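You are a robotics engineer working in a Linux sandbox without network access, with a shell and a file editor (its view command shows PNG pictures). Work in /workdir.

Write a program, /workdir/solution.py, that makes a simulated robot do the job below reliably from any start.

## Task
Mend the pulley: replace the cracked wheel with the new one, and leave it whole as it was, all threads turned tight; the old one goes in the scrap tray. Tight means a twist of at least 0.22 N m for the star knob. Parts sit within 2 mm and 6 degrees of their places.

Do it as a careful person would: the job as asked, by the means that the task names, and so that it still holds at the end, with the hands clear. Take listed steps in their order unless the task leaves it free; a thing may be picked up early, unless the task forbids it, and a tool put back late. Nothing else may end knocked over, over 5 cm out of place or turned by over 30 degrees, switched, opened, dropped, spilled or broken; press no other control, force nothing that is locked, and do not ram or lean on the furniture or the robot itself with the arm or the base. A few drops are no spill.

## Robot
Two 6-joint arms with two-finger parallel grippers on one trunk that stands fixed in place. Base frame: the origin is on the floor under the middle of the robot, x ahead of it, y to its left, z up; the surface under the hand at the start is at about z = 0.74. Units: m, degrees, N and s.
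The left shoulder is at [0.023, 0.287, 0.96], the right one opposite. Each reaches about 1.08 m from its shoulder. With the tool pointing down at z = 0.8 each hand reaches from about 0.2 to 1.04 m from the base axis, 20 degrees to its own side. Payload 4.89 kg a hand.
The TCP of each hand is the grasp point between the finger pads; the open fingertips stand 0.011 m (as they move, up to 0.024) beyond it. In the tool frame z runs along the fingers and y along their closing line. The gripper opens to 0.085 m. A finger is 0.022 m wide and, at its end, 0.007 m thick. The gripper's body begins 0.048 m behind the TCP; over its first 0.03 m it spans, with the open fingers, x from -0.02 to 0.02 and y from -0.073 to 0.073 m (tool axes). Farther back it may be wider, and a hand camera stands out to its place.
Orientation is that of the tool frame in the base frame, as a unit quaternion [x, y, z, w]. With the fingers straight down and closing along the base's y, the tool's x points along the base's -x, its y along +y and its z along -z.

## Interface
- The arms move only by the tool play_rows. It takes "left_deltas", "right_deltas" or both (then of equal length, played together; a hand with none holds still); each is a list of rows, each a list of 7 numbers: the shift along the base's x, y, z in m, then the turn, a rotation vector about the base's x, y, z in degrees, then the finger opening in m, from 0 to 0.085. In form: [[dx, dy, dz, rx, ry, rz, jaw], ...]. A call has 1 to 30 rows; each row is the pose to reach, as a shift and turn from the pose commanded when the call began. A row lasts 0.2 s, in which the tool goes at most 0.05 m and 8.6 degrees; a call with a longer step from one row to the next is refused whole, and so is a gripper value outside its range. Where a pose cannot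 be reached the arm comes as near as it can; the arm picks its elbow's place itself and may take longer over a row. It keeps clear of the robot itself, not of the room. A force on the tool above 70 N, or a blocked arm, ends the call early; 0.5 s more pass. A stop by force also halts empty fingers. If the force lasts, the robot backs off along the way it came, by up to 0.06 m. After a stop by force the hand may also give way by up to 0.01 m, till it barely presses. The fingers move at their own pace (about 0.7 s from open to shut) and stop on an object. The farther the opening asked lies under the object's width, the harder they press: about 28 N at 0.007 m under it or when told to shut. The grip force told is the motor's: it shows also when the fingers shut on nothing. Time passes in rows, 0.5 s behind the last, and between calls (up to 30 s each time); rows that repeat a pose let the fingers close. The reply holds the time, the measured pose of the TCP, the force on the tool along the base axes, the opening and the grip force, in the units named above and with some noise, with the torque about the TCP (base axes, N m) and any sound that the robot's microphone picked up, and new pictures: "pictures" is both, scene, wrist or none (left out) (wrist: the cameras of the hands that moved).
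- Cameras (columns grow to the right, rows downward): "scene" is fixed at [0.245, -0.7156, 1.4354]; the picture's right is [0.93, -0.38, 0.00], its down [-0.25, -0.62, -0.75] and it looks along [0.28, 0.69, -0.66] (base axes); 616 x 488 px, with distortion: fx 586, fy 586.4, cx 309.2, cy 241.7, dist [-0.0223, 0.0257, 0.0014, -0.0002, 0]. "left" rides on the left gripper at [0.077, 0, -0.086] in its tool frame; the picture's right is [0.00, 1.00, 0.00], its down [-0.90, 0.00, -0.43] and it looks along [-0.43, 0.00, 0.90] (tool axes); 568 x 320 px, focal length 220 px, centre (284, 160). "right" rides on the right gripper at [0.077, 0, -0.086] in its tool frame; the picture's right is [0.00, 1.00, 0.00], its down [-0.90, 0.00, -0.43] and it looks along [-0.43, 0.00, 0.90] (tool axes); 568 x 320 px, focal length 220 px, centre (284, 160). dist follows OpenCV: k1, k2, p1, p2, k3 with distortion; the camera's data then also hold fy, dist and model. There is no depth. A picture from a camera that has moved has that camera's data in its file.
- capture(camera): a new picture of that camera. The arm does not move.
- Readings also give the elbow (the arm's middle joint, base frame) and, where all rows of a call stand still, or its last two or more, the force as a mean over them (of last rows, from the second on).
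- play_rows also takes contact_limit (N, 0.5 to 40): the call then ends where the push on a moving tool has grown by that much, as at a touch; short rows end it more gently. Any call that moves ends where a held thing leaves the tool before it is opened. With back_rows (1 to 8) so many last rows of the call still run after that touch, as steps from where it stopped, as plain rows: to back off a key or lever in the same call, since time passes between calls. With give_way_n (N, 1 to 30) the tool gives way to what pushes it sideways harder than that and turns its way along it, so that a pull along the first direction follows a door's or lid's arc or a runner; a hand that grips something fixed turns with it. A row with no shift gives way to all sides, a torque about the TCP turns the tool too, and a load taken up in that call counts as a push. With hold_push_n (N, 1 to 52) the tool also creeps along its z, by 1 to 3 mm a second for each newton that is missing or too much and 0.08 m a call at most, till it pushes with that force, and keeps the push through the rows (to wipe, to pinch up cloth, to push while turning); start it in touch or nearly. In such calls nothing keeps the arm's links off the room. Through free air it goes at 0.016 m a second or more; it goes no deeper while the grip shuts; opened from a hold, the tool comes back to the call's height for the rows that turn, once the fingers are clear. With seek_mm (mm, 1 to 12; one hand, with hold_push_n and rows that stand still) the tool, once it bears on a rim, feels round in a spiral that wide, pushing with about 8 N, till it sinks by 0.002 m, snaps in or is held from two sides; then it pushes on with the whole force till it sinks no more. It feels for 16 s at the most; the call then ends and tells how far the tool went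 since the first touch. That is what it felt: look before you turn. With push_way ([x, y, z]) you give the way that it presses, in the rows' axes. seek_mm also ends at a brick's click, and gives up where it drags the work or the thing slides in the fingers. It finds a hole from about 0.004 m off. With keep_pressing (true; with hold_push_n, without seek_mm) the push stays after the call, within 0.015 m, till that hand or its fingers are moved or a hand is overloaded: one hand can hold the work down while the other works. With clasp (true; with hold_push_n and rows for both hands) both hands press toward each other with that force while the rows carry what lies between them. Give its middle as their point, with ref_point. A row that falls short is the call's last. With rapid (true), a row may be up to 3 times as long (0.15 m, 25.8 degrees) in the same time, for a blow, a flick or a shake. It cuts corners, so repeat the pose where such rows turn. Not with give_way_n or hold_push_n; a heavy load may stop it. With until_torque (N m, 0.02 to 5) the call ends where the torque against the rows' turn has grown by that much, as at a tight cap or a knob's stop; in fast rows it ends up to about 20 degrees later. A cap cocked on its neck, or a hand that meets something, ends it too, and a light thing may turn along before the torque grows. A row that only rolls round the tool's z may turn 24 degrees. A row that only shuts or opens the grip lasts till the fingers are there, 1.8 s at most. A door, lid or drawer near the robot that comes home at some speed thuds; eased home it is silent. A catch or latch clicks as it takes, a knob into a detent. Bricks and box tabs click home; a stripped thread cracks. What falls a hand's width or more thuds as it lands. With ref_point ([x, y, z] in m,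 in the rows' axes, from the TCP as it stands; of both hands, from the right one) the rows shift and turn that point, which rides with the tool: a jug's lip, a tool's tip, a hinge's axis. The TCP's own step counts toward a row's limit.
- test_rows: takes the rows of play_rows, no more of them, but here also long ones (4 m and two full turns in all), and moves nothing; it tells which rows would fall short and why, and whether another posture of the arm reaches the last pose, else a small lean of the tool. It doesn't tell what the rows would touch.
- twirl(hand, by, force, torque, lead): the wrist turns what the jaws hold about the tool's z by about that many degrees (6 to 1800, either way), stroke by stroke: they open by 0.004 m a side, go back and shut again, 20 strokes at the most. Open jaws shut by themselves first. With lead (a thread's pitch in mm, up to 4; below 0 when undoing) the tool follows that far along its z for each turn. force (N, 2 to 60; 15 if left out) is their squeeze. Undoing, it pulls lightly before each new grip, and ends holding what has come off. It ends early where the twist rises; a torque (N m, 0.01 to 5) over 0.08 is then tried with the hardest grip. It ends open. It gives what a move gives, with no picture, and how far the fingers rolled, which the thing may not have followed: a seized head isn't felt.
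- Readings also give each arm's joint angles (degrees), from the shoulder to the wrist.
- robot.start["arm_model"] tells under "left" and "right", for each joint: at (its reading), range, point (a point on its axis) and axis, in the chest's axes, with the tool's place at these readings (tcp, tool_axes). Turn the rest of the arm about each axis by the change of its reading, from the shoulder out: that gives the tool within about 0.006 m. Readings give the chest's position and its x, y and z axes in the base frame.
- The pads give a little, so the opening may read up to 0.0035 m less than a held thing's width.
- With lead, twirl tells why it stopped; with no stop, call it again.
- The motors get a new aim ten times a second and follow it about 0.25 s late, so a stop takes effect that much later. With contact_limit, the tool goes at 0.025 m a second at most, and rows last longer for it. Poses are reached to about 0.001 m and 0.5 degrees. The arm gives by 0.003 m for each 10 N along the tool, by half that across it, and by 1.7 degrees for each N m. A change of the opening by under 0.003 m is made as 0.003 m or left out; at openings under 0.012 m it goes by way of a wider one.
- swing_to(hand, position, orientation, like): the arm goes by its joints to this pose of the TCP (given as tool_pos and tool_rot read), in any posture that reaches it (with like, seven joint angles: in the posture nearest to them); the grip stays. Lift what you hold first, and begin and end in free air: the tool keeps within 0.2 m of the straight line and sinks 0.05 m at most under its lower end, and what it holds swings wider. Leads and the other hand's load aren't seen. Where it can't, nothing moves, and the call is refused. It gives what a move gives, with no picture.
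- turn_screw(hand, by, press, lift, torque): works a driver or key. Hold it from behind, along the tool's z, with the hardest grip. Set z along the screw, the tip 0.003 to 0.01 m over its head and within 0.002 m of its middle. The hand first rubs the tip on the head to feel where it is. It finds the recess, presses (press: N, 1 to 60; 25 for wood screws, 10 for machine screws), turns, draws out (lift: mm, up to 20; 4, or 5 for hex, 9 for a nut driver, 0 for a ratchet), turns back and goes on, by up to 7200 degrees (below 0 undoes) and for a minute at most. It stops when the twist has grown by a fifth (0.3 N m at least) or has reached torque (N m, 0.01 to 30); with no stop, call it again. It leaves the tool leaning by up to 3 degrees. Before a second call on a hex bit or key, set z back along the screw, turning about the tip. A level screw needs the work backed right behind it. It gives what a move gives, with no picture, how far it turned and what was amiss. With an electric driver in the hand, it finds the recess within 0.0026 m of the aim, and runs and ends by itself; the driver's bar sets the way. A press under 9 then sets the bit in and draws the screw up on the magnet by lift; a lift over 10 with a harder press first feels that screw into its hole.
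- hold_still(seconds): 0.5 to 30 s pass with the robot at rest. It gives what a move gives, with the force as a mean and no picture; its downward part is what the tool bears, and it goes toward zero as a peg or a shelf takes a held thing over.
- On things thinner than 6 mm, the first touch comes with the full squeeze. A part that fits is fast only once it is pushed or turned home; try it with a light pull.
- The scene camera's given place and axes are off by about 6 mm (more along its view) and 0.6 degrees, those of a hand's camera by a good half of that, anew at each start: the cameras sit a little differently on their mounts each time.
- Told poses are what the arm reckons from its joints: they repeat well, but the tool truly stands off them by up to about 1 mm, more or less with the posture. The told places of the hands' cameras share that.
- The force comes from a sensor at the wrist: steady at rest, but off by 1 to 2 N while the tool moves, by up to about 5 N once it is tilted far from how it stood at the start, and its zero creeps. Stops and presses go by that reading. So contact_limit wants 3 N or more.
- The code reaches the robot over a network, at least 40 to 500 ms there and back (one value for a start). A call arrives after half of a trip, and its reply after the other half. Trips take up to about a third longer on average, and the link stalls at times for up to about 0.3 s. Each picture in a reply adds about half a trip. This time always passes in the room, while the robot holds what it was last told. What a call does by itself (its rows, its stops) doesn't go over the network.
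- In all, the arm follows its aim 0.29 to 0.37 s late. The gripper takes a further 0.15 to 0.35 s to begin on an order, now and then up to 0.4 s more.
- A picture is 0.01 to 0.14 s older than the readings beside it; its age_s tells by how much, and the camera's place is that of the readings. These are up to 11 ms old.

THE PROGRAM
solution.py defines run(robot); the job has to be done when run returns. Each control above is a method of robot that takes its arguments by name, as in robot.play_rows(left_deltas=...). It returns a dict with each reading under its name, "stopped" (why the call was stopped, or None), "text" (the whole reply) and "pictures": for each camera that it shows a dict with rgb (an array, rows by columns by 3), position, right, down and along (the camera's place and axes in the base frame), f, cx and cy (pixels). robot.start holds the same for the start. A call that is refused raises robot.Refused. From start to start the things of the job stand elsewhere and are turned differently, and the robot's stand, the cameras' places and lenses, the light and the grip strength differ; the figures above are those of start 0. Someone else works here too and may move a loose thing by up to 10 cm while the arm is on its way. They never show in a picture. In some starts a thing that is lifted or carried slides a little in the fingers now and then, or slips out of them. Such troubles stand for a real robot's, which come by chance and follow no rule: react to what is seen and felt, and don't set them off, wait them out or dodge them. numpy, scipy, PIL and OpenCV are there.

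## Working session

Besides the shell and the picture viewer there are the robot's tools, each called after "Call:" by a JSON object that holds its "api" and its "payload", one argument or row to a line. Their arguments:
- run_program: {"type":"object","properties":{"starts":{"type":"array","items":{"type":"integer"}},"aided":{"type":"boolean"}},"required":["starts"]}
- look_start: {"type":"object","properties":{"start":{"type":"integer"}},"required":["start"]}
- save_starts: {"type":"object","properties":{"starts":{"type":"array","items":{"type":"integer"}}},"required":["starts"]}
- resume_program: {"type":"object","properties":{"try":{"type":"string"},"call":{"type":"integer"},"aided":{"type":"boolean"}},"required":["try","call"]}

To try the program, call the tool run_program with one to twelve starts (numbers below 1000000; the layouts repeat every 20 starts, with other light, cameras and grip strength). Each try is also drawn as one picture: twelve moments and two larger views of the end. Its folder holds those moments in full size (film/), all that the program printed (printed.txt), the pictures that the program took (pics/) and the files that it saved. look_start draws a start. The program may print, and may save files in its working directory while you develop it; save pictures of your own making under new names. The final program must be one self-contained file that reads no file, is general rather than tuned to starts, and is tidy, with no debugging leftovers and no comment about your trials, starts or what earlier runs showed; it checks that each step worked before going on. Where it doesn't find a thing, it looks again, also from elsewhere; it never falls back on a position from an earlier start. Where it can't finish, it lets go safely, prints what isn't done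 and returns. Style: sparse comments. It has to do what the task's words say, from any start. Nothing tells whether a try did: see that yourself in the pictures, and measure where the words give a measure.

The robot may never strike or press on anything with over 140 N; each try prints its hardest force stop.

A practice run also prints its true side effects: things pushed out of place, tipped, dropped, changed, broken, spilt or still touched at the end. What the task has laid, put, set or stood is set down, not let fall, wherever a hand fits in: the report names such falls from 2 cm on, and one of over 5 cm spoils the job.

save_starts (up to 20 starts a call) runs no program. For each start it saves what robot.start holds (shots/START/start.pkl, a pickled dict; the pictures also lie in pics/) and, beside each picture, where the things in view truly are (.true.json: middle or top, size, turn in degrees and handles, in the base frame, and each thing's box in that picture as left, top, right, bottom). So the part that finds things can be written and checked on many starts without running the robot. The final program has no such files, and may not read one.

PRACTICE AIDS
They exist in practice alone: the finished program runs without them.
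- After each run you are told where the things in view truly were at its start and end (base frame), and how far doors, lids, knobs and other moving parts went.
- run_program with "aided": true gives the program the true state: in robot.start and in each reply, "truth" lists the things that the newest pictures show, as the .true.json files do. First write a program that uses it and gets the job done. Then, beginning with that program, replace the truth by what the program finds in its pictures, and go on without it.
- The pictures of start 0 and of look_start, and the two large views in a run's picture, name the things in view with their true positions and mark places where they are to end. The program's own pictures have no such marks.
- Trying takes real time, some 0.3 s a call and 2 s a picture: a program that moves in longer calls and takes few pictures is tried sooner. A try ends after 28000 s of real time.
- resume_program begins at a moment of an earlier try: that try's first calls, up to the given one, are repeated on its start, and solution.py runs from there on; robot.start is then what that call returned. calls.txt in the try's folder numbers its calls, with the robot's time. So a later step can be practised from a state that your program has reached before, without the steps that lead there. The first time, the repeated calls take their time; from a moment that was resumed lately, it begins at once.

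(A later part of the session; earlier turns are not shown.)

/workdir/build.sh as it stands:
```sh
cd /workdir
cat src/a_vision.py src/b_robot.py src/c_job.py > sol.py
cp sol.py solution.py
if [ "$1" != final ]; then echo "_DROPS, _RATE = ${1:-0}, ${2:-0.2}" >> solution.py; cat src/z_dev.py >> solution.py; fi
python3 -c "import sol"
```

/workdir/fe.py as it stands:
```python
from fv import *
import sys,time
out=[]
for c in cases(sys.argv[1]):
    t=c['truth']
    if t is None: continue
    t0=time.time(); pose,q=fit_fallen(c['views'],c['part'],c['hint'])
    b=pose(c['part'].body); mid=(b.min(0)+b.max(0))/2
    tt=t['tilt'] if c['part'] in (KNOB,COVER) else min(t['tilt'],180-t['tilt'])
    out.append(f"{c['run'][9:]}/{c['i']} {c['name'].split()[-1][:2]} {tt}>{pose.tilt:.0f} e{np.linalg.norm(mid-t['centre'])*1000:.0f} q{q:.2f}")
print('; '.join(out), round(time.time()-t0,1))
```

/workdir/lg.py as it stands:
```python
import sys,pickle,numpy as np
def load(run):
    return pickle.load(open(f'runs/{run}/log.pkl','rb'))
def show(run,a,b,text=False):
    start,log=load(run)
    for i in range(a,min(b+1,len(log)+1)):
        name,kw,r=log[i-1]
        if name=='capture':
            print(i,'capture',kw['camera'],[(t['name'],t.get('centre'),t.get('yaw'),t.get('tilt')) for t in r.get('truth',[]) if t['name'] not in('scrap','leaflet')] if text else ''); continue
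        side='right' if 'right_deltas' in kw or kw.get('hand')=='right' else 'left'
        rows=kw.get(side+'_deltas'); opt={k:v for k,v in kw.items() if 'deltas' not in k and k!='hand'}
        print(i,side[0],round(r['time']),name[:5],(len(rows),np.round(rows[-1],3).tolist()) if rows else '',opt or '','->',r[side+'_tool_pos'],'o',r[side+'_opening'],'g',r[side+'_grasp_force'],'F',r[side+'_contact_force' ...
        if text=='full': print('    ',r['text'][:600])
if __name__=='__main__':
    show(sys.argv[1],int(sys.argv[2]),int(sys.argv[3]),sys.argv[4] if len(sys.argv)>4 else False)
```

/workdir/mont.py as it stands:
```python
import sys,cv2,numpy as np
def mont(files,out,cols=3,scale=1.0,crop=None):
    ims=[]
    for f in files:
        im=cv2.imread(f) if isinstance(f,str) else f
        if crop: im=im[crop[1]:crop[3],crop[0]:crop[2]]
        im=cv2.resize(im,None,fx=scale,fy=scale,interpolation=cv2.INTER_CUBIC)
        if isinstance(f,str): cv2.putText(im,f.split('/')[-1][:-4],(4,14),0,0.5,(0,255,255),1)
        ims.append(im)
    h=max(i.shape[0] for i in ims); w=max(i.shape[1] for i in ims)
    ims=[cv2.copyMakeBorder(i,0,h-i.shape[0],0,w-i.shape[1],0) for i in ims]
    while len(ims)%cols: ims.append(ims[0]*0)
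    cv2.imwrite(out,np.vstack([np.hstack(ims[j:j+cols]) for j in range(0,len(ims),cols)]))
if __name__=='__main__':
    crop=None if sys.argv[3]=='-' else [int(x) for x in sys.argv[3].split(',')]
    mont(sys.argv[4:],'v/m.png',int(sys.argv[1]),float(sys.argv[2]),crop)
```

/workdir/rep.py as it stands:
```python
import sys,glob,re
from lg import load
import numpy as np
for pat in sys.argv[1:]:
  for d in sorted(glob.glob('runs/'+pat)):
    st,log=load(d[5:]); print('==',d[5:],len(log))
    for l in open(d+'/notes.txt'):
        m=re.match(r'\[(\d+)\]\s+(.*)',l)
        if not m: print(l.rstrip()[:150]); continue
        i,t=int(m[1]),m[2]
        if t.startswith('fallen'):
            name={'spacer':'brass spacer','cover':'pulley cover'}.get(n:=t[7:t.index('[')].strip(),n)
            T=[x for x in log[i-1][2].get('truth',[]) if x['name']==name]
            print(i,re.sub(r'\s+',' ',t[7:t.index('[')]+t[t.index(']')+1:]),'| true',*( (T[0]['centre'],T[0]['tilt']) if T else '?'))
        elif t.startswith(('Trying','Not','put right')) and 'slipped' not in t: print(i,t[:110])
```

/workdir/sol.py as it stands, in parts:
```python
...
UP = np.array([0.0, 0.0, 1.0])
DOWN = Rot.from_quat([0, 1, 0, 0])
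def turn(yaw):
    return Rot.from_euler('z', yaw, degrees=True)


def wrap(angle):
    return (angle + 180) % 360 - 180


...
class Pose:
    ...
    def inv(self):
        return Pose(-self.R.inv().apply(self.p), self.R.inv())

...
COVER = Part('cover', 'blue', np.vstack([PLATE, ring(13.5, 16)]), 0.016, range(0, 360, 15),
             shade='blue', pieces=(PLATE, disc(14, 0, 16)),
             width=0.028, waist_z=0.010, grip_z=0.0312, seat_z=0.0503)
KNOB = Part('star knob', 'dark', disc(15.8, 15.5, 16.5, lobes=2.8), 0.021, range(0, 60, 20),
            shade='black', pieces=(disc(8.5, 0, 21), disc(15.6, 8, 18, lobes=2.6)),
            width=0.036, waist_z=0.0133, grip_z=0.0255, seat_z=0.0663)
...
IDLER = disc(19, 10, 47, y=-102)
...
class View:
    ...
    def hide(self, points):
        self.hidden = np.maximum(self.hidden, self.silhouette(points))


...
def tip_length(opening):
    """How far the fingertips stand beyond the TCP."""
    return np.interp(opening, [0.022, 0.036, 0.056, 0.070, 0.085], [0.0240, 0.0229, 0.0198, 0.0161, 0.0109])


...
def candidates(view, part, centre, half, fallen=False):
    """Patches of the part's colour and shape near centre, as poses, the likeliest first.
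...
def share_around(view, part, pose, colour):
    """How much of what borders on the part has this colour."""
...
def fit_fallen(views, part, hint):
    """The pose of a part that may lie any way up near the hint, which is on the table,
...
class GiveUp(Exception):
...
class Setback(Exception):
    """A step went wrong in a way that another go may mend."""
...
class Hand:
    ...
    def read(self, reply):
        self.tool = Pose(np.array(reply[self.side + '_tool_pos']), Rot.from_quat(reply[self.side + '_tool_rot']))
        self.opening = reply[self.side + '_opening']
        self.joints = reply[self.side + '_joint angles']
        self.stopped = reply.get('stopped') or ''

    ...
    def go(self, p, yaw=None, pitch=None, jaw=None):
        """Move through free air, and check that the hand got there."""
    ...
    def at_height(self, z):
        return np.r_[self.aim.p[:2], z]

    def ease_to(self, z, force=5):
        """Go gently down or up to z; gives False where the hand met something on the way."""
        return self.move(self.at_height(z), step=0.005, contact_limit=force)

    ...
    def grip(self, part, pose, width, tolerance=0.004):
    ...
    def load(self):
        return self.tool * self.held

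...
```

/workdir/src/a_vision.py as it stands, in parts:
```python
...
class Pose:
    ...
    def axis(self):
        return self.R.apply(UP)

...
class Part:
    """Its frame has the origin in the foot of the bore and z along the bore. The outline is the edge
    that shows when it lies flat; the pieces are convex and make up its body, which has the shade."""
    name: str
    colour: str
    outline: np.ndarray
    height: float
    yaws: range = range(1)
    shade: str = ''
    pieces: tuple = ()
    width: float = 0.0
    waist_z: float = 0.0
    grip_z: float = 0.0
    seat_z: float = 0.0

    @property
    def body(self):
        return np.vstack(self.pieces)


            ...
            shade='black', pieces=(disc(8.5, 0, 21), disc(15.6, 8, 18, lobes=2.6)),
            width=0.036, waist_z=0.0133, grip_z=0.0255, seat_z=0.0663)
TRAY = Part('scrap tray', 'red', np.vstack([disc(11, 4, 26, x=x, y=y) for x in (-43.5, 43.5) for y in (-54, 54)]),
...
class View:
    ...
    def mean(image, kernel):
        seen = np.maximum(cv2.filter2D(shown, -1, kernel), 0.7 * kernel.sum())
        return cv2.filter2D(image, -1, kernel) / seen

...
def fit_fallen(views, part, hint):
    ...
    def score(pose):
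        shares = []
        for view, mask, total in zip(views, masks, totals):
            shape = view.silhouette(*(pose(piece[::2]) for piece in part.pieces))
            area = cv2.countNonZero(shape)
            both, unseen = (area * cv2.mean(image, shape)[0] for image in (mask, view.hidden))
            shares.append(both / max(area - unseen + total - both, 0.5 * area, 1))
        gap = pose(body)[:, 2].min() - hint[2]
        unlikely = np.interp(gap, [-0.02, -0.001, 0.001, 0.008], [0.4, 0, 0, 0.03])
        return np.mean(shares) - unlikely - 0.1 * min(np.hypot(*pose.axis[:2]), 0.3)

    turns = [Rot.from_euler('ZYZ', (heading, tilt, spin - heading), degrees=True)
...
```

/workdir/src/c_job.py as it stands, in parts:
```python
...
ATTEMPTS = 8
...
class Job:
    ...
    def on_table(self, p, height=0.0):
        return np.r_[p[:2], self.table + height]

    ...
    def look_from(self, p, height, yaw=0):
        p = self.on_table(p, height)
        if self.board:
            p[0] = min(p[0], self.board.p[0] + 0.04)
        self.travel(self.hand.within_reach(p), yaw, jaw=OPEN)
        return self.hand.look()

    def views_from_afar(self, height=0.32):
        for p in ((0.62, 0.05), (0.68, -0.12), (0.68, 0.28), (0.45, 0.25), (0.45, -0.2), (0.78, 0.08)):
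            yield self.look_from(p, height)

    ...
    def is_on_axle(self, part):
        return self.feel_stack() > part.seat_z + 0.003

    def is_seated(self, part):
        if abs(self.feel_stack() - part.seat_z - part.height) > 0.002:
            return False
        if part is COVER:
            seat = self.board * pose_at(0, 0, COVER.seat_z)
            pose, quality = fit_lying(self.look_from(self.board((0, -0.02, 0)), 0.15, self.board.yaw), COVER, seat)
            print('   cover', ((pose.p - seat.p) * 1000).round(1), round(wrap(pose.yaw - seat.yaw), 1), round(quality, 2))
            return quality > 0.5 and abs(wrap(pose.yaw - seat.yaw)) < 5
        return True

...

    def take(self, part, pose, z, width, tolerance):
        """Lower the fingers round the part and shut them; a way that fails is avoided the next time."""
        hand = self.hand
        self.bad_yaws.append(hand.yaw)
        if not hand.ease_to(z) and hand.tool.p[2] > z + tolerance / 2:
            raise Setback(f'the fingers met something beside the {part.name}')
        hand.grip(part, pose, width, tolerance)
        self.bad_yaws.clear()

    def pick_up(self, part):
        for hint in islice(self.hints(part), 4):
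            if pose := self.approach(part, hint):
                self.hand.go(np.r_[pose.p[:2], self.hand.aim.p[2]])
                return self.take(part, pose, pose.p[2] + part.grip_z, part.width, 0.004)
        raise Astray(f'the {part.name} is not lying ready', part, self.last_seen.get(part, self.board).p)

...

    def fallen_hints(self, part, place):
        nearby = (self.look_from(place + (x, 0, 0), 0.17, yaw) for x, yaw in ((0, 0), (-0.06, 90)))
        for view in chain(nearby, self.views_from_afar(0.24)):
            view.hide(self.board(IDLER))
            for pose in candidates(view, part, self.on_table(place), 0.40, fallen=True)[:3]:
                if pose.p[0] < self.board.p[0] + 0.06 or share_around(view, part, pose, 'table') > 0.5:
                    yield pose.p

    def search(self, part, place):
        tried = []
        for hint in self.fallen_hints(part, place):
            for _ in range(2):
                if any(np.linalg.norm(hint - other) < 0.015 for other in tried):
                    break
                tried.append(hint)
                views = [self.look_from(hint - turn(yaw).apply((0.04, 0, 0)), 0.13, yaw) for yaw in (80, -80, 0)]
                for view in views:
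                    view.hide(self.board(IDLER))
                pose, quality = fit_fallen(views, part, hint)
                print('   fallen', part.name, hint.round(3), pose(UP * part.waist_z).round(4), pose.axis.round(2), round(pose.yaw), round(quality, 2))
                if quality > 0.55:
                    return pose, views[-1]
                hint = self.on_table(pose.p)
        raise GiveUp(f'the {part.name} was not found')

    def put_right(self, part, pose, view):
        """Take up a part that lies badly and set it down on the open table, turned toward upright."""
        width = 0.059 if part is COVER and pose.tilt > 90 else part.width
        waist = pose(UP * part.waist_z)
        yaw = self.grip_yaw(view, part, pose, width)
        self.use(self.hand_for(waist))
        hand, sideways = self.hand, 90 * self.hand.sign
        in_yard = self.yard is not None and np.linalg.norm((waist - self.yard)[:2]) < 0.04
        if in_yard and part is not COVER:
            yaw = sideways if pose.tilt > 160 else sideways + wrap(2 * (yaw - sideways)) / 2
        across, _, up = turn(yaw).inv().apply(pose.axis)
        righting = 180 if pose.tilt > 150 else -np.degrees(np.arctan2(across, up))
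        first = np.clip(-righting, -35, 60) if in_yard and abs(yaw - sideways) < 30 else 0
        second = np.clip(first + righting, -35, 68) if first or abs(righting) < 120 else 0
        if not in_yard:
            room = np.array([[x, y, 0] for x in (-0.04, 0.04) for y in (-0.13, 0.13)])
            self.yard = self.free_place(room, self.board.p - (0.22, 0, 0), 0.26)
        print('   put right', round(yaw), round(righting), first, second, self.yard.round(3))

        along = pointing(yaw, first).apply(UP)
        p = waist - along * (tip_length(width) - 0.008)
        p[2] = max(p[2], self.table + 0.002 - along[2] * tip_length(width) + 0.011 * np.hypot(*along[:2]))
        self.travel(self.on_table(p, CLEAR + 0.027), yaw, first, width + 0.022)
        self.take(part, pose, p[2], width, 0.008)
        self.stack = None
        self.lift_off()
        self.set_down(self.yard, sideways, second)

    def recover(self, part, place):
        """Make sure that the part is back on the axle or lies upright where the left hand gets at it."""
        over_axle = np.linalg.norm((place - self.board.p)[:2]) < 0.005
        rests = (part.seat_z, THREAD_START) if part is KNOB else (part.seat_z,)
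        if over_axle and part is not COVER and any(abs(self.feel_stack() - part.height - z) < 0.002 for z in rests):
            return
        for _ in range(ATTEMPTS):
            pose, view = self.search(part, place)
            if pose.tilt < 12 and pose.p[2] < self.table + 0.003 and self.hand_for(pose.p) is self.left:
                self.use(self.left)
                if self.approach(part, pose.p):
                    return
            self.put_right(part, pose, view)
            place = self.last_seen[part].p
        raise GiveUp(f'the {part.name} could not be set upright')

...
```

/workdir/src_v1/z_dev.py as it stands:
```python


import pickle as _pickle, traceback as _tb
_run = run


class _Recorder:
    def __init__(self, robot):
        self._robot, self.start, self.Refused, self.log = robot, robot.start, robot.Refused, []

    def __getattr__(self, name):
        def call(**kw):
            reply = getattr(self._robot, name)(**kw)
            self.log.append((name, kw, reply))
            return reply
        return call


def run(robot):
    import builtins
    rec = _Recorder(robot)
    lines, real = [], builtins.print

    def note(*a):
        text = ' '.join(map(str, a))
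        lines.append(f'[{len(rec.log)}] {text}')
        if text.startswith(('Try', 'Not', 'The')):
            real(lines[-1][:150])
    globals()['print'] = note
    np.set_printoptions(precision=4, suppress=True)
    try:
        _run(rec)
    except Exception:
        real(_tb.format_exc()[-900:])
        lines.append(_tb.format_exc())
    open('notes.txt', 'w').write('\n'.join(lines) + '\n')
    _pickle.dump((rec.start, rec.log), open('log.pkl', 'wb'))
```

```bash
cd /workdir && python3 rep.py '022*' | grep -vE "\[ ?-?0\.(0[0-9])? -?0\.(0[0-9])? 1\. ?\].*0\.[89][0-9]? \| true .* (0|180)$" | cut -c1-130 | head -70
```

```text
== 022_start1 281
218 spacer [0.6355 0.0119 0.7825] [ 0.55 -0.51 0.66] 8 0.36 | true [0.636, 0.01, 0.786] 0
225 spacer [0.6363 0.0109 0.7805] [ 0.41 -0.57 0.71] -18 0.36 | true [0.636, 0.01, 0.786] 0
246 spacer [0.637 0.0099 0.7825] [0. 0. 1.] 42 0.37 | true [0.636, 0.01, 0.786] 0
257 spacer [0.6375 0.0104 0.7815] [0. 0. 1.] 40 0.36 | true [0.636, 0.01, 0.786] 0
272 spacer [ 0.6095 -0.2811 0.7505] [ 0.79 -0.53 0.31] 40 0.21 | true ?
279 spacer [ 0.6074 -0.281 0.7515] [0.87 0.39 0.3 ] 32 0.13 | true [0.636, 0.01, 0.786] 0
279 Not finished, as the spacer was not found. Still to do: fit the spacer; fit the cover; fit the star knob; tigh
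== 022_start10 463
115 cracked wheel [ 0.5754 -0.005 0.7482] [0. 0. 1.] -18 0.93 | true [0.576, -0.006, 0.752] 172
130 put right 0 0 0 0.0 [0.496 0.01  0.74 ]
390 Trying again: the star knob is not lying ready
399 star knob [ 0.6268 -0.1045 0.7509] [ 0.19 -0.32 0.93] 177 0.87 | true [0.626, -0.103, 0.753] 39
402 put right -60 -22 0 -21.71794115832425 [0.516 0.01  0.74 ]
== 022_start11 445
45 star knob [0.6204 0.0178 0.7465] [ 0. 0. -1.] 158 0.76 | true [0.621, 0.018, 0.75] 180
48 put right 0 180 0 0 [0.516 0.109 0.74 ]
66 star knob [0.5169 0.0872 0.7465] [-0. 0.01 -1. ] -140 0.75 | true [0.518, 0.087, 0.75] 180
66 put right 90 180 -35 68 [0.516 0.109 0.74 ]
83 star knob [0.5119 0.051 0.746 ] [ 0. 0. -1.] 158 0.75 | true [0.513, 0.052, 0.75] 180
86 put right 0 180 0 0 [0.584 0.109 0.74 ]
105 star knob [0.5829 0.1109 0.746 ] [ 0. -0. -1.] 132 0.78 | true [0.584, 0.111, 0.75] 180
105 put right 90 180 -35 68 [0.584 0.109 0.74 ]
125 star knob [0.585 0.0923 0.7563] [-0. -1. 0.] 0 0.79 | true [0.586, 0.097, 0.758] 90
125 put right 90 90 -35.0 55.0 [0.584 0.109 0.74 ]
142 star knob [0.5924 0.1932 0.746 ] [ 0. 0. -1.] 155 0.78 | true [0.593, 0.193, 0.75] 180
144 put right 0 180 0 0 [0.516 0.109 0.74 ]
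163 star knob [0.4895 0.1754 0.7526] [0. 0. 1.] 0 0.82 | true [0.491, 0.175, 0.753] 39
180 put right 0 0 0 0.0 [0.56  0.109 0.74 ]
198 star knob [0.6166 0.1755 0.7465] [ 0. -0. -1.] 140 0.79 | true [0.618, 0.175, 0.75] 180
200 put right 0 180 0 0 [0.516 0.109 0.74 ]
221 star knob [0.5148 0.1095 0.7465] [ 0.01 0.02 -1. ] -132 0.79 | true [0.516, 0.11, 0.75] 180
221 put right 90 180 -35 68 [0.516 0.109 0.74 ]
241 star knob [0.5114 0.0927 0.7548] [ 0.04 -1. 0. ] 2 0.79 | true [0.512, 0.096, 0.758] 90
241 put right 90 90 -35.0 54.999999999999986 [0.516 0.109 0.74 ]
260 star knob [0.5172 0.1125 0.7495] [0.09 0.09 0.99] 139 0.89 | true [0.517, 0.113, 0.75] 0
349 new wheel [0.7318 0.2863 0.7466] [ 0. -0. 1.] -123 0.68 | true [0.733, 0.286, 0.748] 0
== 022_start12 178
62 cover [0.538 0.1217 0.7539] [-0.13 0. 0.99] 55 0.96 | true [0.554, 0.11, 0.755] 9
65 put right 55 4 0 4.313776916195869 [0.417 0.11  0.741]
68 Trying again: the fingers met something beside the cover
80 cover [0.5379 0.1223 0.7544] [-0.13 0.01 0.99] 53 0.97 | true [0.554, 0.11, 0.755] 9
83 put right 53 4 0 4.293566012659127 [0.417 0.11  0.741]
86 Trying again: the fingers met something beside the cover
98 cover [0.5385 0.1222 0.7537] [-0.09 0.04 1. ] 55 0.96 | true [0.554, 0.11, 0.755] 9
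101 put right 55 1 0 0.8298670833564342 [0.417 0.11  0.741]
104 Trying again: the fingers met something beside the cover
116 cover [0.538 0.1222 0.7542] [-0.09 0.04 1. ] 55 0.96 | true [0.554, 0.11, 0.755] 9
119 put right 55 1 0 0.8298670833564342 [0.417 0.11  0.741]
122 Trying again: the fingers met something beside the cover
134 cover [0.5384 0.1223 0.7544] [-0.13 0.01 0.99] 53 0.97 | true [0.554, 0.109, 0.755] 9
137 put right 53 4 0 4.293566012659127 [0.417 0.11  0.741]
140 Trying again: the fingers met something beside the cover
152 cover [0.5384 0.1223 0.7543] [-0.13 0.01 0.99] 53 0.96 | true [0.554, 0.109, 0.755] 9
155 put right 53 4 0 3.926272943803391 [0.417 0.11  0.741]
158 Trying again: the fingers met something beside the cover
170 cover [0.5389 0.1216 0.7536] [-0.09 0. 1. ] 55 0.95 | true [0.554, 0.109, 0.755] 9
173 put right 55 3 0 2.7754253152006823 [0.417 0.11  0.741]
176 Trying again: the fingers met something beside the cover
176 Not finished, as too many tries went wrong. Still to do: take off the cover; take off the spacer; put the crac
== 022_start13 355
253 spacer [0.6328 0.0483 0.7476] [-0.05 0.49 0.87] 10 0.76 | true [0.634, 0.048, 0.75] 180
256 put right -80 30 0 29.58862915545399 [0.515 0.01  0.74 ]
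== 022_start15 373
46 star knob [0.7129 0.128 0.7455] [ 0. -0. -1.] 145 0.81 | true [0.712, 0.128, 0.75] 180
49 put right 0 180 0 0 [0.566 0.159 0.741]
68 star knob [0.5623 0.1501 0.7558] [-0.5 -0.87 0. ] -30 0.84 | true [0.564, 0.154, 0.758] 90
68 put right 60 90 0 68.0 [0.566 0.159 0.741]
182 new wheel [0.7852 0.2464 0.7535] [-0.01 0.2 0.98] 19 0.96 | true [0.785, 0.247, 0.754] 13
185 put right -90 12 0 11.80143587854962 [0.566 0.003 0.741]
```

```bash
cd /workdir && python3 - <<'E'
s=open('src/a_vision.py').read()
s=s.replace("""        unlikely = np.interp(gap, [-0.02, -0.001, 0.001, 0.008], [0.4, 0, 0, 0.03])
        return np.mean(shares) - unlikely - 0.1 * min(np.hypot(*pose.axis[:2]), 0.3)
""","""        unsupported = np.interp(gap, [-0.02, -0.001, 0.001, 0.008], [0.4, 0, 0, 0.03])
        unstable = 0.002 * min(15, *(abs(pose.tilt - tilt) for tilt in part.resting_tilts))
        return np.mean(shares) - unsupported - unstable
""")
s=s.replace("    seat_z: float = 0.0\n","    seat_z: float = 0.0\n    resting_tilts: tuple = (0, 90, 180)\n")
s=s.replace("grip_z=0.0255, seat_z=0.0663)","grip_z=0.0255, seat_z=0.0663, resting_tilts=(0, 40, 90, 180))")
open('src/a_vision.py','w').write(s)
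E
sh build.sh 5 0.2; sed -i 's/    if t is None: continue/    if t is None or (len(sys.argv)>2 and sys.argv[2] not in c["name"]): continue/' fe.py; python3 fe.py '02[012]*' knob
```

```text
7/45 kn 0>0 e4 q0.91; 7/66 kn 0>0 e4 q0.90; 7/81 kn 0>3 e4 q0.90; 7/98 kn 40>40 e2 q0.89; 7/114 kn 0>0 e3 q0.90; 7/131 kn 40>41 e2 q0.89; 7/147 kn 0>0 e4 q0.91; 7/163 kn 0>0 e3 q0.91; 7/182 kn 180>180 e1 q0.88; 7/201 kn 180>180 e1 q0.89; 7/218 kn 90>90 e1 q0.87; 7/235 kn 0>0 e3 q0.90; 7/254 kn 0>2 e3 q0.90; 7/271 kn 39>40 e2 q0.89; 7/287 kn 0>0 e3 q0.91; 7/308 kn 0>10 e3 q0.89; 9/43 kn 90>90 e4 q0.90; 9/62 kn 180>180 e1 q0.89; 9/81 kn 180>180 e1 q0.89; 9/100 kn 180>180 e1 q0.89; 9/120 kn 180>178 e1 q0.89; 9/135 kn 0>0 e4 q0.92; 9/159 kn 0>0 e4 q0.91; 7/58 kn 90>90 e3 q0.87; 7/81 kn 0>0 e4 q0.92; 10/399 kn 39>40 e2 q0.90; 10/424 kn 0>2 e3 q0.95; 11/45 kn 180>180 e1 q0.76; 11/66 kn 180>180 e2 q0.74; 11/83 kn 180>180 e1 q0.75; 11/105 kn 180>180 e2 q0.77; 11/125 kn 90>88 e3 q0.82; 11/142 kn 180>180 e2 q0.78; 11/163 kn 39>44 e3 q0.84; 11/198 kn 180>180 e2 q0.79; 11/221 kn 180>180 e2 q0.79; 11/241 kn 90>90 e3 q0.82; 11/260 kn 0>0 e3 q0.89; 13/45 kn 0>0 e4 q0.94; 15/46 kn 180>180 e2 q0.81; 15/68 kn 90>90 e4 q0.87; 15/87 kn 0>4 e3 q0.90; 8/423 kn 0>5 e4 q0.94 0.7
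```

```bash
cd /workdir && python3 - <<'E'
s=open('src/c_job.py').read()
s=s.replace('''    def take(self, part, pose, z, width, tolerance):
        """Lower the fingers round the part and shut them; a way that fails is avoided the next time."""
        hand = self.hand
        self.bad_yaws.append(hand.yaw)
        if not hand.ease_to(z) and hand.tool.p[2] > z + tolerance / 2:
            raise Setback(f'the fingers met something beside the {part.name}')
        hand.grip(part, pose, width, tolerance)
''','''    def take(self, part, pose, z, width, slack):
        """Lower the fingers round the part and shut them; a way that fails is avoided the next time."""
        hand = self.hand
        self.bad_yaws.append(hand.yaw)
        if not hand.ease_to(z):
            if hand.tool.p[2] > z + slack:
                raise Setback(f'the fingers met something beside the {part.name}')
            hand.go(hand.at_height(hand.tool.p[2] + 0.001 + tip_length(width) - tip_length(hand.jaw)))
        hand.grip(part, pose, width, 0.003 + slack / 2)
''')
s=s.replace("part.grip_z, part.width, 0.004)","part.grip_z, part.width, 0.002)").replace("self.take(part, pose, p[2], width, 0.008)","self.take(part, pose, p[2], width, 0.010)")
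s=s.replace('''        if part is COVER:
            yaw = pose.yaw - 90 * (pose.tilt > 90)
            return wrap(yaw) if pose.tilt > 90 and abs(wrap(yaw)) < 135 else wrap(2 * yaw) / 2
''','''        if part is COVER and pose.tilt > 90:
            yaw = wrap(pose.yaw - 90)
            return yaw if abs(yaw) < 135 else wrap(yaw + 180)
        if part is COVER and pose.tilt < 3 and not self.bad_yaws:
            return wrap(2 * pose.yaw) / 2
''')
a=s.index("    def fallen_hints"); b=s.index("    def put_right")
s=s[:a]+'''    def fallen_hints(self, part, place):
        nearby = (self.look_from(place + (x, 0, 0), 0.17, yaw) for x, yaw in ((0, 0), (-0.06, 90)))
        for view in chain(nearby, self.views_from_afar(0.24)):
            view.hide(self.board(IDLER))
            for pose in candidates(view, part, self.on_table(place), 0.40, fallen=True)[:3]:
                if pose.p[0] < self.board.p[0] + 0.06 or share_around(view, part, pose, 'table') > 0.5:
                    yield pose.p
        yield self.board.p

    def is_round_axle(self, part, pose):
        return np.linalg.norm((pose(UP * part.waist_z) - self.board.p)[:2]) < 0.004

    def search(self, part, place):
        """The pose of a part that may lie anywhere and any way up, and a view of it."""
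        tried = []
        for hint in self.fallen_hints(part, place):
            for _ in range(2):
                if any(np.linalg.norm(hint - other) < 0.015 for other in tried):
                    break
                tried.append(hint)
                views = [self.look_from(hint - turn(yaw).apply((0.04, 0, 0)), 0.13, yaw) for yaw in (80, -80, 0)]
                for view in views:
                    view.hide(self.board(IDLER))
                pose, quality = fit_fallen(views, part, hint)
                print('   fallen', part.name, hint.round(3), pose(UP * part.waist_z).round(4), pose.axis.round(2), round(pose.yaw), round(quality, 2))
                if quality > (0.25 if self.is_round_axle(part, pose) else 0.45):
                    return pose, views[-1]
                hint = self.on_table(pose.p)
        raise GiveUp(f'the {part.name} was not found')

'''+s[b:]
a=s.index("        over_axle = "); b=s.index("            if pose.tilt < 12")
s=s[:a]+'''        for _ in range(ATTEMPTS):
            pose, view = self.search(part, place)
            if self.is_round_axle(part, pose) and (self.is_seated(part) or part is KNOB and self.is_on_axle(part)):
                return
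'''+s[b:]
open('src/c_job.py','w').write(s)
E
sh build.sh 5 0.2
```

```text
(no output)
```

Call:
{"api": "run_program", "payload": {
  "starts": [1,12,2,6,16,17,19,18],
  "aided": true
}}

```text
start 1: the program ran to its end; ended at 1109 s after 412 calls; force stops 0; side effects: none; picture: runs/023_start1/film.png
truly, at the start (base frame, m): new wheel middle [0.743, 0.23, 0.748], turned -33.0 degrees; pulley cover middle [0.636, -0.011, 0.798], turned -90.0 degrees; star knob middle [0.636, 0.01, 0.817], turned -90.0 degrees; cracked wheel middle [0.636, 0.01, 0.774], turned -90.0 degrees; scrap top [0.605, -0.282, 0.744], turned -104.0 degrees; scrap tray middle [0.605, -0.282, 0.755], turned -104.0 degrees; leaflet middle [0.88, -0.122, 0.873], turned -97.0 degrees
truly, at the end (base frame, m): new wheel middle [0.636, 0.01, 0.774], turned 54.0 degrees; pulley cover middle [0.636, -0.011, 0.798], turned -90.0 degrees; star knob middle [0.636, 0.01, 0.817], turned -165.0 degrees; cracked wheel middle [0.604, -0.285, 0.752], turned 157.0 degrees; scrap top [0.604, -0.285, 0.744], turned -103.0 degrees
[409] The pulley is mended and the cracked wheel is in the scrap tray.

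start 12: the program ran to its end; ended at 758 s after 320 calls; force stops 0; side effects: none; picture: runs/023_start12/film.png
truly, at the start (base frame, m): new wheel middle [0.721, 0.093, 0.748], turned -165.0 degrees; pulley cover middle [0.636, 0.089, 0.798], turned -90.0 degrees; star knob middle [0.636, 0.11, 0.817], turned -90.0 degrees; cracked wheel middle [0.636, 0.11, 0.774], turned -90.0 degrees; scrap top [0.705, -0.131, 0.744], turned -55.0 degrees; scrap tray middle [0.705, -0.131, 0.755], turned -55.0 degrees
truly, at the end (base frame, m): new wheel middle [0.476, 0.05, 0.748], turned 23.0 degrees; brass spacer middle [0.427, 0.143, 0.744], turned 29.0 degrees; pulley cover middle [0.544, 0.105, 0.748], turned -70.0 degrees; star knob middle [0.526, 0.023, 0.75], turned -68.0 degrees; cracked wheel middle [0.705, -0.131, 0.752], turned -146.0 degrees; scrap top [0.705, -0.131, 0.744], turned -55.0 degrees
[189] Trying again: the fingers missed the new wheel
[209] Trying again: the fingers met something beside the new wheel
[229] Trying again: the fingers met something beside the new wheel
[249] Trying again: the fingers met something beside the new wheel
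[272] Trying again: the fingers met something beside the new wheel
[293] Trying again: the fingers met something beside the new wheel
[319] Not finished, as too many tries went wrong. Still to do: fit the new wheel; fit the spacer; fit the cover; fit the

start 2: the program ran to its end; ended at 1393 s after 555 calls; force stops 0; side effects: none; picture: runs/023_start2/film.png
truly, at the start (base frame, m): new wheel middle [0.737, 0.168, 0.748], turned -62.0 degrees; pulley cover middle [0.736, -0.061, 0.798], turned -90.0 degrees; star knob middle [0.736, -0.04, 0.817], turned -90.0 degrees; cracked wheel middle [0.736, -0.04, 0.774], turned -90.0 degrees; scrap top [0.823, -0.327, 0.744], turned -90.0 degrees
truly, at the end (base frame, m): new wheel middle [0.736, -0.041, 0.774], turned 28.0 degrees; pulley cover middle [0.736, -0.061, 0.798], turned -90.0 degrees; star knob middle [0.736, -0.04, 0.817], turned -120.0 degrees; cracked wheel middle [0.827, -0.328, 0.752], turned -12.0 degrees; scrap top [0.823, -0.327, 0.744], turned -90.0 degrees
[87] Trying again: the fingers met something beside the spacer
[552] The pulley is mended and the cracked wheel is in the scrap tray.

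start 6: the program ran to its end; ended at 1482 s after 615 calls; force stops 0; side effects: none; picture: runs/023_start6/film.png
truly, at the start (base frame, m): new wheel middle [0.637, 0.357, 0.748], turned 135.0 degrees; pulley cover middle [0.786, 0.139, 0.798], turned -90.0 degrees; star knob middle [0.786, 0.16, 0.817], turned -90.0 degrees; cracked wheel middle [0.786, 0.16, 0.774], turned -90.0 degrees; scrap top [0.79, -0.119, 0.744], turned -74.0 degrees; scrap tray middle [0.79, -0.119, 0.755], turned -74.0 degrees
truly, at the end (base frame, m): new wheel middle [0.786, 0.16, 0.774], turned -135.0 degrees; pulley cover middle [0.786, 0.139, 0.798], turned -89.0 degrees; star knob middle [0.786, 0.16, 0.817], turned -122.0 degrees; cracked wheel middle [0.79, -0.119, 0.752], turned -162.0 degrees; scrap top [0.79, -0.119, 0.744], turned -74.0 degrees
[154] Trying again: the fingers missed the star knob
[199] Trying again: the fingers missed the star knob
[326] Trying again: the fingers missed the spacer
[511] Trying again: the new wheel slid in the fingers
[612] The pulley is mended and the cracked wheel is in the scrap tray.

start 16: the program ran to its end; ended at 1326 s after 460 calls; force stops 0; side effects: none; picture: runs/023_start16/film.png
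truly, at the start (base frame, m): new wheel middle [0.795, 0.345, 0.748], turned -98.0 degrees; pulley cover middle [0.736, 0.089, 0.798], turned -90.0 degrees; star knob middle [0.736, 0.11, 0.817], turned -90.0 degrees; cracked wheel middle [0.736, 0.11, 0.774], turned -90.0 degrees; scrap top [0.703, -0.157, 0.744], turned -107.0 degrees; scrap tray middle [0.703, -0.157, 0.755], turned -107.0 degrees
truly, at the end (base frame, m): new wheel middle [0.736, 0.11, 0.774], turned -14.0 degrees; pulley cover middle [0.736, 0.089, 0.798], turned -90.0 degrees; star knob middle [0.736, 0.11, 0.817], turned 54.0 degrees; cracked wheel middle [0.703, -0.157, 0.752], turned 158.0 degrees; scrap top [0.703, -0.157, 0.744], turned -107.0 degrees
[457] The pulley is mended and the cracked wheel is in the scrap tray.

start 17: the program ran to its end; ended at 1156 s after 356 calls; force stops 0; side effects: none; picture: runs/023_start17/film.png
truly, at the start (base frame, m): new wheel middle [0.672, 0.188, 0.748], turned 70.0 degrees; pulley cover middle [0.686, 0.039, 0.798], turned -90.0 degrees; star knob middle [0.686, 0.06, 0.817], turned -90.0 degrees; cracked wheel middle [0.686, 0.06, 0.774], turned -90.0 degrees; scrap top [0.705, -0.226, 0.744], turned -69.0 degrees; scrap tray middle [0.705, -0.226, 0.755], turned -69.0 degrees
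truly, at the end (base frame, m): new wheel middle [0.686, 0.06, 0.774], turned 160.0 degrees; pulley cover middle [0.686, 0.039, 0.798], turned -90.0 degrees; star knob middle [0.686, 0.06, 0.817], turned -107.0 degrees; cracked wheel middle [0.705, -0.224, 0.752], turned -159.0 degrees; scrap top [0.705, -0.226, 0.744], turned -69.0 degrees
[353] The pulley is mended and the cracked wheel is in the scrap tray.

start 19: the program ran to its end; ended at 1254 s after 423 calls; force stops 0; side effects: none; picture: runs/023_start19/film.png
truly, at the start (base frame, m): new wheel middle [0.563, 0.205, 0.748], turned 136.0 degrees; pulley cover middle [0.636, -0.061, 0.798], turned -90.0 degrees; star knob middle [0.636, -0.04, 0.817], turned -90.0 degrees; cracked wheel middle [0.636, -0.04, 0.774], turned -90.0 degrees; scrap top [0.564, -0.328, 0.744], turned -108.0 degrees; scrap tray middle [0.564, -0.328, 0.755], turned -108.0 degrees
truly, at the end (base frame, m): new wheel middle [0.636, -0.04, 0.774], turned -134.0 degrees; pulley cover middle [0.636, -0.06, 0.798], turned -90.0 degrees; star knob middle [0.636, -0.04, 0.817], turned 26.0 degrees; cracked wheel middle [0.564, -0.327, 0.752], turned 163.0 degrees; scrap top [0.564, -0.328, 0.744], turned -108.0 degrees
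[112] Trying again: the star knob met something on its way down
[420] The pulley is mended and the cracked wheel is in the scrap tray.

start 18: the program ran to its end; ended at 1232 s after 407 calls; force stops 0; side effects: none; picture: runs/023_start18/film.png
truly, at the start (base frame, m): new wheel middle [0.804, 0.105, 0.748], turned 67.0 degrees; pulley cover middle [0.786, -0.061, 0.798], turned -90.0 degrees; star knob middle [0.786, -0.04, 0.817], turned -90.0 degrees; cracked wheel middle [0.786, -0.04, 0.774], turned -90.0 degrees; scrap top [0.669, -0.299, 0.744], turned -92.0 degrees; scrap tray middle [0.669, -0.299, 0.755], turned -92.0 degrees
truly, at the end (base frame, m): new wheel middle [0.786, -0.04, 0.774], turned 156.0 degrees; pulley cover middle [0.786, -0.061, 0.798], turned -90.0 degrees; star knob middle [0.786, -0.04, 0.817], turned -95.0 degrees; cracked wheel middle [0.67, -0.3, 0.752], turned -176.0 degrees; scrap top [0.669, -0.299, 0.744], turned -92.0 degrees
[97] Trying again: the star knob met something on its way down
[404] The pulley is mended and the cracked wheel is in the scrap tray.
```

```bash
cd /workdir && cat > r2.sh <<'E'
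python3 rep.py "$1" | grep -vE "\[ ?-?0\.(0[0-9])? -?0\.(0[0-9])? -?1\. ?\].*0\.[789][0-9]? \| true .* (0|180)$" | grep -v "put right" | cut -c1-130 | head -${2:-50}
E
sh r2.sh '023*'
```

```text
== 023_start1 412
47 star knob [ 0.5842 -0.1877 0.756 ] [-0.54 -0.84 0. ] -32 0.79 | true [0.586, -0.184, 0.758] 90
155 cracked wheel [ 0.604 -0.1417 0.7538] [ 0.01 -0.27 0.96] -87 0.92 | true [0.603, -0.142, 0.755] 16
== 023_start12 320
94 spacer [0.4996 0.119 0.7479] [0.54 0.07 0.84] -3 0.79 | true [0.5, 0.119, 0.748] 22
181 new wheel [0.8497 0.0551 0.7675] [0.87 0.04 0.5 ] -9 0.6 | true [0.619, 0.091, 0.786] 90
189 Trying again: the fingers missed the new wheel
203 new wheel [0.8626 0.0511 0.7576] [0.4 0.03 0.91] -45 0.62 | true [0.619, 0.091, 0.786] 90
209 Trying again: the fingers met something beside the new wheel
223 new wheel [0.8687 0.0649 0.7556] [0.31 0.04 0.95] -23 0.6 | true [0.619, 0.091, 0.786] 90
229 Trying again: the fingers met something beside the new wheel
243 new wheel [0.872 0.0635 0.7566] [0.35 0.07 0.93] -32 0.61 | true [0.619, 0.091, 0.786] 90
249 Trying again: the fingers met something beside the new wheel
266 new wheel [0.8784 0.07 0.7541] [0.26 0.05 0.96] -20 0.57 | true [0.619, 0.091, 0.786] 90
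272 Trying again: the fingers met something beside the new wheel
285 new wheel [0.8907 0.1088 0.7482] [ 0. -0. 1.] -110 0.61 | true [0.619, 0.091, 0.786] 90
293 Trying again: the fingers met something beside the new wheel
308 new wheel [0.6209 0.0909 0.7854] [0. 1. 0.] 0 0.59 | true [0.619, 0.091, 0.786] 90
319 Not finished, as too many tries went wrong. Still to do: fit the new wheel; fit the spacer; fit the cover; fit
== 023_start16 460
219 star knob [0.4602 0.1468 0.7542] [-0.07 -0.63 0.77] 12 0.9 | true [0.462, 0.149, 0.753] 39
284 star knob [0.5126 0.0945 0.7545] [-0. -1. 0.] 0 0.88 | true [0.513, 0.099, 0.758] 90
341 star knob [0.4567 0.0931 0.7546] [-0.04 -1. 0.04] -2 0.86 | true [0.458, 0.097, 0.757] 90
401 star knob [0.5401 0.0957 0.7555] [-0.09 -1. 0. ] -5 0.85 | true [0.541, 0.099, 0.758] 90
== 023_start17 356
181 spacer [0.5704 0.134 0.7481] [0.23 0.57 0.79] -6 0.77 | true [0.571, 0.133, 0.748] 157
== 023_start18 407
45 star knob [ 0.6727 -0.0979 0.7543] [-0.67 -0.14 0.73] 42 0.91 | true [0.675, -0.097, 0.753] 39
97 Trying again: the star knob met something on its way down
154 star knob [ 0.5732 -0.0573 0.7552] [-0.09 -1. 0. ] -5 0.86 | true [0.574, -0.053, 0.757] 90
223 spacer [ 0.6724 -0.0259 0.7512] [-0.27 -0.92 0.29] 2 0.7 | true [0.671, -0.025, 0.755] 29
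== 023_start19 423
112 Trying again: the star knob met something on its way down
173 star knob [ 0.4147 -0.0563 0.7556] [-0.04 -1. 0.02] -2 0.86 | true [0.415, -0.053, 0.758] 90
== 023_start2 555
81 spacer [ 0.6195 -0.022 0.7518] [-0.64 -0.77 0.03] -41 0.68 | true [0.619, -0.023, 0.755] 33
87 Trying again: the fingers met something beside the spacer
97 spacer [ 0.62 -0.023 0.7523] [0.71 0.71 0. ] -45 0.68 | true [0.619, -0.023, 0.755] 33
== 023_start6 615
44 star knob [0.7487 0.2103 0.7578] [-0.04 -0.5 -0.87] 22 0.8 | true [0.75, 0.209, 0.762] 180
104 star knob [0.5591 0.144 0.7574] [-0.09 -1. 0. ] -5 0.83 | true [0.561, 0.149, 0.758] 90
121 star knob [0.7816 0.1243 0.756 ] [0.58 0.28 0.76] 1 0.12 | true [0.913, 0.187, 0.758] 90
128 star knob [0.7733 0.1236 0.7593] [-0.94 -0.33 -0.02] -73 0.25 | true [0.913, 0.187, 0.758] 90
135 star knob [0.7732 0.124 0.7604] [0.97 0.26 0.01] -75 0.16 | true [0.913, 0.187, 0.758] 90
146 star knob [0.2599 0.1104 0.8106] [-0. -0. 1.] -140 0.55 | true [0.913, 0.187, 0.758] 90
154 Trying again: the fingers missed the star knob
166 star knob [0.7865 0.1201 0.756 ] [0.54 0.37 0.75] 8 0.12 | true [0.913, 0.187, 0.758] 90
173 star knob [0.776 0.1253 0.758 ] [0.61 0.2 0.77] 11 0.24 | true [0.913, 0.187, 0.758] 90
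180 star knob [0.7719 0.1237 0.7603] [-0.92 -0.38 -0.03] -87 0.17 | true [0.913, 0.187, 0.758] 90
191 star knob [0.2615 0.1094 0.8147] [0. 0. 1.] -18 0.57 | true [0.913, 0.187, 0.758] 90
```

```bash
cd /workdir && awk -F'[][]' '$2>=80 && $2<=135' runs/023_start18/notes.txt | grep -v " see "| cut -c1-130; python3 lg.py 023_start18 89 97 | cut -c1-220;  awk -F'[][]' '$2>=95 && $2<=120' runs/023_start19/notes.txt | grep -v " see "| cut -c1-130; python3 lg.py 023_start19 111 112 | cut -c1-220; grep -h "set down" runs/02[0-3]*/notes.txt | awk '{print $NF}' | sort -n | awk '{a[NR]=$1} END{for(i=1;i<=NR;i++) if(a[i]>3||a[i]<-3) printf "%s ",a[i]; print "of",NR}'; awk -F'[][]' '$2>=199 && $2<=330' runs/023_start6/notes.txt | grep -v " see "| cut -c1-130
```

```text
[88]    fallen star knob [ 0.565 -0.094  0.74 ] [ 0.5664 -0.0939  0.7444] [ 0. -0. -1.] 145 0.84
[88]    put right 90 180 -35 68 [ 0.566 -0.092  0.74 ]
[97]    set down star knob [ 0.566 -0.092  0.74 ] 23.5
[97] Trying again: the star knob met something on its way down
[101] Try drop
[102] Trying again: the star knob slipped out of the fingers
[112]    fallen star knob [ 0.67 -0.12  0.74] [ 0.6713 -0.1201  0.7454] [ 0. -0. -1.] 170 0.89
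[115]    put right 0 180 0 0 [ 0.566 -0.04   0.74 ]
[124]    set down star knob [ 0.566 -0.04   0.74 ] -2.3
[135]    fallen star knob [ 0.563 -0.041  0.74 ] [ 0.5658 -0.041   0.7449] [ 0. -0. -1.] 140 0.83
[135]    put right 90 180 -35 68 [ 0.566 -0.04   0.74 ]
89 l 384 play_ (14, [0.0, -0.008, -0.006, 27.411, -27.411, 86.937, 0.058])  -> [0.5251, -0.1019, 0.8645] o 0.0583 g 0.0 F [0.2, -1.7, -1.1] 
90 l 386 play_ (2, [0.041, 0.0, 0.0, 0.0, 0.0, 0.0, 0.058])  -> [0.5661, -0.1016, 0.8639] o 0.0583 g 0.0 F [-0.6, -1.0, -1.3] 
91 l 391 play_ (21, [0.0, 0.0, -0.097, 0.0, 0.0, 0.0, 0.058]) {'contact_limit': 5} -> [0.5662, -0.1019, 0.767] o 0.0583 g 0.2 F [-0.1, -1.2, -0.4] 
92 l 392 play_ (2, [0.0, 0.0, 0.0, 0.0, 0.0, 0.0, 0.0])  -> [0.5663, -0.102, 0.7674] o 0.036 g 30.2 F [0.1, -1.4, -0.4] 
93 l 398 play_ (21, [0.0, 0.0, 0.096, 0.0, 0.0, 0.0, 0.0]) {'contact_limit': 12} -> [0.5662, -0.1019, 0.8631] o 0.036 g 30.7 F [-0.4, -2.3, -2.2] 
94 l 399 play_ (2, [0.0, 0.0, 0.005, 0.0, 0.0, 0.0, 0.0]) {'contact_limit': 12} -> [0.5659, -0.1019, 0.868] o 0.036 g 30.8 F [-0.6, -1.0, -2.0] 
95 l 403 play_ (14, [0.0, 0.021, 0.0, -103.0, 0.0, 0.0, 0.0])  -> [0.5668, -0.0805, 0.8678] o 0.036 g 30.8 F [-1.2, -0.6, 1.4] 
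96 l 404 play_ (2, [0.0, 0.0, -0.009, 0.0, 0.0, 0.0, 0.0])  -> [0.5665, -0.0804, 0.8585] o 0.036 g 30.8 F [-1.1, -0.7, 1.2] 
97 l 410 play_ (21, [0.0, 0.0, -0.099, 0.0, 0.0, 0.0, 0.0]) {'contact_limit': 5} -> [0.5681, -0.0808, 0.7852] o 0.036 g 31.3 F [-1.4, -0.6, 0.3] stopped in row 21 (left hand): the arm was blocked (forearm on something ou
[95] Trying again: the star knob slipped out of the fingers
[104]    fallen star knob [ 0.369 -0.039  0.741] [ 0.3711 -0.0389  0.7458] [ 0.  0. -1.] -170 0.87
[104]    put right 90 180 -35 68 [ 0.364 -0.041  0.741]
[112]    set down star knob [ 0.364 -0.041  0.741] 25.6
[112] Trying again: the star knob met something on its way down
[118]    set down star knob [ 0.521 -0.121  0.741] 0.6
111 l 434 play_ (2, [0.0, 0.0, -0.01, 0.0, 0.0, 0.0, 0.0])  -> [0.3635, -0.0294, 0.8583] o 0.0352 g 36.1 F [0.4, 1.6, -1.1] 
112 l 439 play_ (21, [0.0, 0.0, -0.099, 0.0, 0.0, 0.0, 0.0]) {'contact_limit': 5} -> [0.3646, -0.0294, 0.7865] o 0.0352 g 36.7 F [0.3, 1.7, -2.4] stopped in row 20 (left hand): the arm was blocked (forearm on something o
-8.9 -5.7 -4.6 -3.6 -3.5 -3.2 -3.1 3.1 3.1 3.4 3.6 3.6 3.8 3.9 4.2 8.5 15.2 23.5 25.6 of 141
[199] Trying again: the fingers missed the star knob
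[211]    fallen star knob [0.802 0.116 0.741] [0.8412 0.1682 0.8179] [-0.3   0.95  0.01] 17 0.15
[218]    fallen star knob [0.845 0.156 0.741] [0.9143 0.1896 0.7574] [0.42 0.91 0.  ] -25 0.91
[221]    put right 70 -90 0 -35.0 [0.565 0.159 0.741]
[233]    set down star knob [0.565 0.159 0.741] -1.7
[244]    fallen star knob [0.563 0.157 0.741] [0.5628 0.1574 0.7506] [ 0.04 -0.    1.  ] 170 0.93
[249]    near star knob [0.5624 0.1576 0.7414] 52.9 1.0 yaw 0.0
[253] stack 66.1
[264] Try drop
[265] Trying again: the cover slipped out of the fingers
[274]    fallen cover [0.663 0.163 0.741] [0.6658 0.1643 0.7504] [0. 0. 1.] -5 0.99
[280]    near cover [0.6656 0.1644 0.7414] -5.0 1.0 yaw -4.932975735522376
[284] stack 49.8
[295] Try drop
[296] Trying again: the spacer slipped out of the fingers
[305]    fallen spacer [0.731 0.174 0.741] [0.7301 0.1743 0.7474] [0.   0.04 1.  ] -10 0.86
[310]    near spacer [0.7302 0.1752 0.7414] -0.0 0.6 yaw 20.0
[316]    near spacer [0.7301 0.175  0.7414] -0.0 0.61 yaw 20.0
[320]    put right -20 1 0 0.8555298152423905 [0.505 0.303 0.741]
[326] Trying again: the fingers missed the spacer
```

```bash
cd /workdir && cat > t6.py <<'E'
from ds import *
def fk(st,side,q):
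    m=st['arm_model'][side]; C=np.array(st['chest position']); A=np.array(st['chest axes'])
    P=np.array(m['point'],float); X=np.array(m['axis'],float); tcp=np.array(m['tcp'],float)
    for j in range(len(P)):
        R=Rot.from_rotvec(X[j]*np.radians(q[j]-m['at'][j]))
        P[j+1:]=R.apply(P[j+1:]-P[j])+P[j] if j+1<len(P) else P[j+1:]; tcp=R.apply(tcp-P[j])+P[j]
        if j+1<len(P): X[j+1:]=R.apply(X[j+1:])
    return C+P@A, X@A
if __name__=='__main__':
  n=0
  for d in sorted(glob.glob('runs/02*')):
    st,log=load(d[5:])
    for i,(name,kw,r) in enumerate(log,1):
        if name!='play_rows' or 'left_deltas' not in kw: continue
        blocked='blocked' in (r['stopped'] or '')
        R=Rot.from_quat(r['left_tool_rot']); y,p,_=(R*DOWN.inv()).as_euler('ZYX',degrees=True)
        if blocked or (p>50 and r['left_tool_pos'][2]<0.8 and 'contact_limit' in kw):
            P,X=fk(st,'left',r['left_joint angles'])
            print(d[5:],i,'B' if blocked else ' ',round(y),round(p),np.round(r['left_tool_pos'],3),np.round(r['left_joint angles']).astype(int),'z',(P[4:,2]-.74).round(3),'y',P[4:,1].round(2))
  print(r'%s'%load('023_start18')[1][96][2]['stopped'])
E
python3 t6.py
```

```text
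020_start7 208   90 68 [0.41  0.068 0.762] [ -1  48   0 142 187  22  87] z [0.118 0.118 0.075] y [0.42 0.29 0.2 ]
020_start7 225   90 56 [0.411 0.072 0.762] [  2  41   0 142 186  34  94] z [0.151 0.151 0.101] y [0.4  0.28 0.19]
021_start7 70   90 68 [0.467 0.07  0.761] [ -1  47   0 134 178  22  87] z [0.116 0.116 0.074] y [0.42 0.29 0.2 ]
022_start11 114   90 68 [0.585 0.119 0.762] [ -6  46   0 117 147  23  73] z [0.139 0.139 0.075] y [0.46 0.33 0.25]
022_start11 230   90 68 [0.516 0.118 0.763] [ -7  43   0 128 153  23  70] z [0.144 0.144 0.076] y [0.46 0.33 0.25]
022_start11 249   90 55 [0.516 0.122 0.762] [ -4  38   0 129 161  35  82] z [0.172 0.172 0.103] y [0.44 0.31 0.24]
022_start15 76   90 68 [0.566 0.167 0.762] [-12  42   0 121 136  25  60] z [0.159 0.159 0.076] y [0.5  0.37 0.3 ]
022_start8 216   90 68 [0.564 0.067 0.762] [ -1  49   0 119 166  22  88] z [0.116 0.116 0.076] y [0.42 0.29 0.2 ]
023_start1 59   91 68 [0.416 0.018 0.761] [  7  54   0 136 206  23 108] z [0.083 0.083 0.075] y [0.38 0.25 0.15]
023_start16 273   90 68 [0.515 0.12  0.763] [ -8  43   0 129 154  23  71] z [0.145 0.145 0.076] y [0.46 0.33 0.25]
023_start16 330   90 68 [0.451 0.119 0.762] [ -9  41   0 138 159  23  67] z [0.147 0.147 0.074] y [0.46 0.33 0.25]
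023_start16 390   90 68 [0.535 0.121 0.761] [ -7  44   0 125 151  23  70] z [0.143 0.143 0.074] y [0.46 0.33 0.25]
023_start16 409   90 55 [0.537 0.122 0.764] [ -4  39   0 126 158  35  82] z [0.174 0.174 0.105] y [0.44 0.31 0.24]
023_start18 97 B 89 68 [ 0.568 -0.081  0.785] [ 15  57   0 105 195  26 126] z [0.08  0.08  0.098] y [0.29 0.17 0.05]
023_start18 143   90 68 [ 0.567 -0.03   0.763] [ 10  56   0 110 189  24 115] z [0.074 0.074 0.076] y [0.34 0.21 0.1 ]
023_start18 162   90 55 [ 0.567 -0.028  0.764] [ 12  48   0 111 176  37 111] z [0.134 0.134 0.106] y [0.31 0.19 0.09]
023_start19 112 B 89 68 [ 0.365 -0.029  0.786] [ 16  55   0 136 225  27 127] z [0.081 0.081 0.1  ] y [0.34 0.22 0.1 ]
023_start19 162 B 90 68 [ 0.416 -0.03   0.77 ] [ 14  56   0 130 216  26 123] z [0.069 0.069 0.083] y [0.34 0.22 0.1 ]
023_start19 181   90 54 [ 0.415 -0.028  0.764] [ 17  46   0 132 200  39 118] z [0.126 0.126 0.107] y [0.32 0.2  0.09]
023_start6 93   90 68 [0.566 0.171 0.763] [-12  42   0 121 134  26  59] z [0.162 0.162 0.076] y [0.5  0.38 0.3 ]
stopped in row 21 (left hand): the arm was blocked (forearm on something outside); the commanded pose is now the measured one
```

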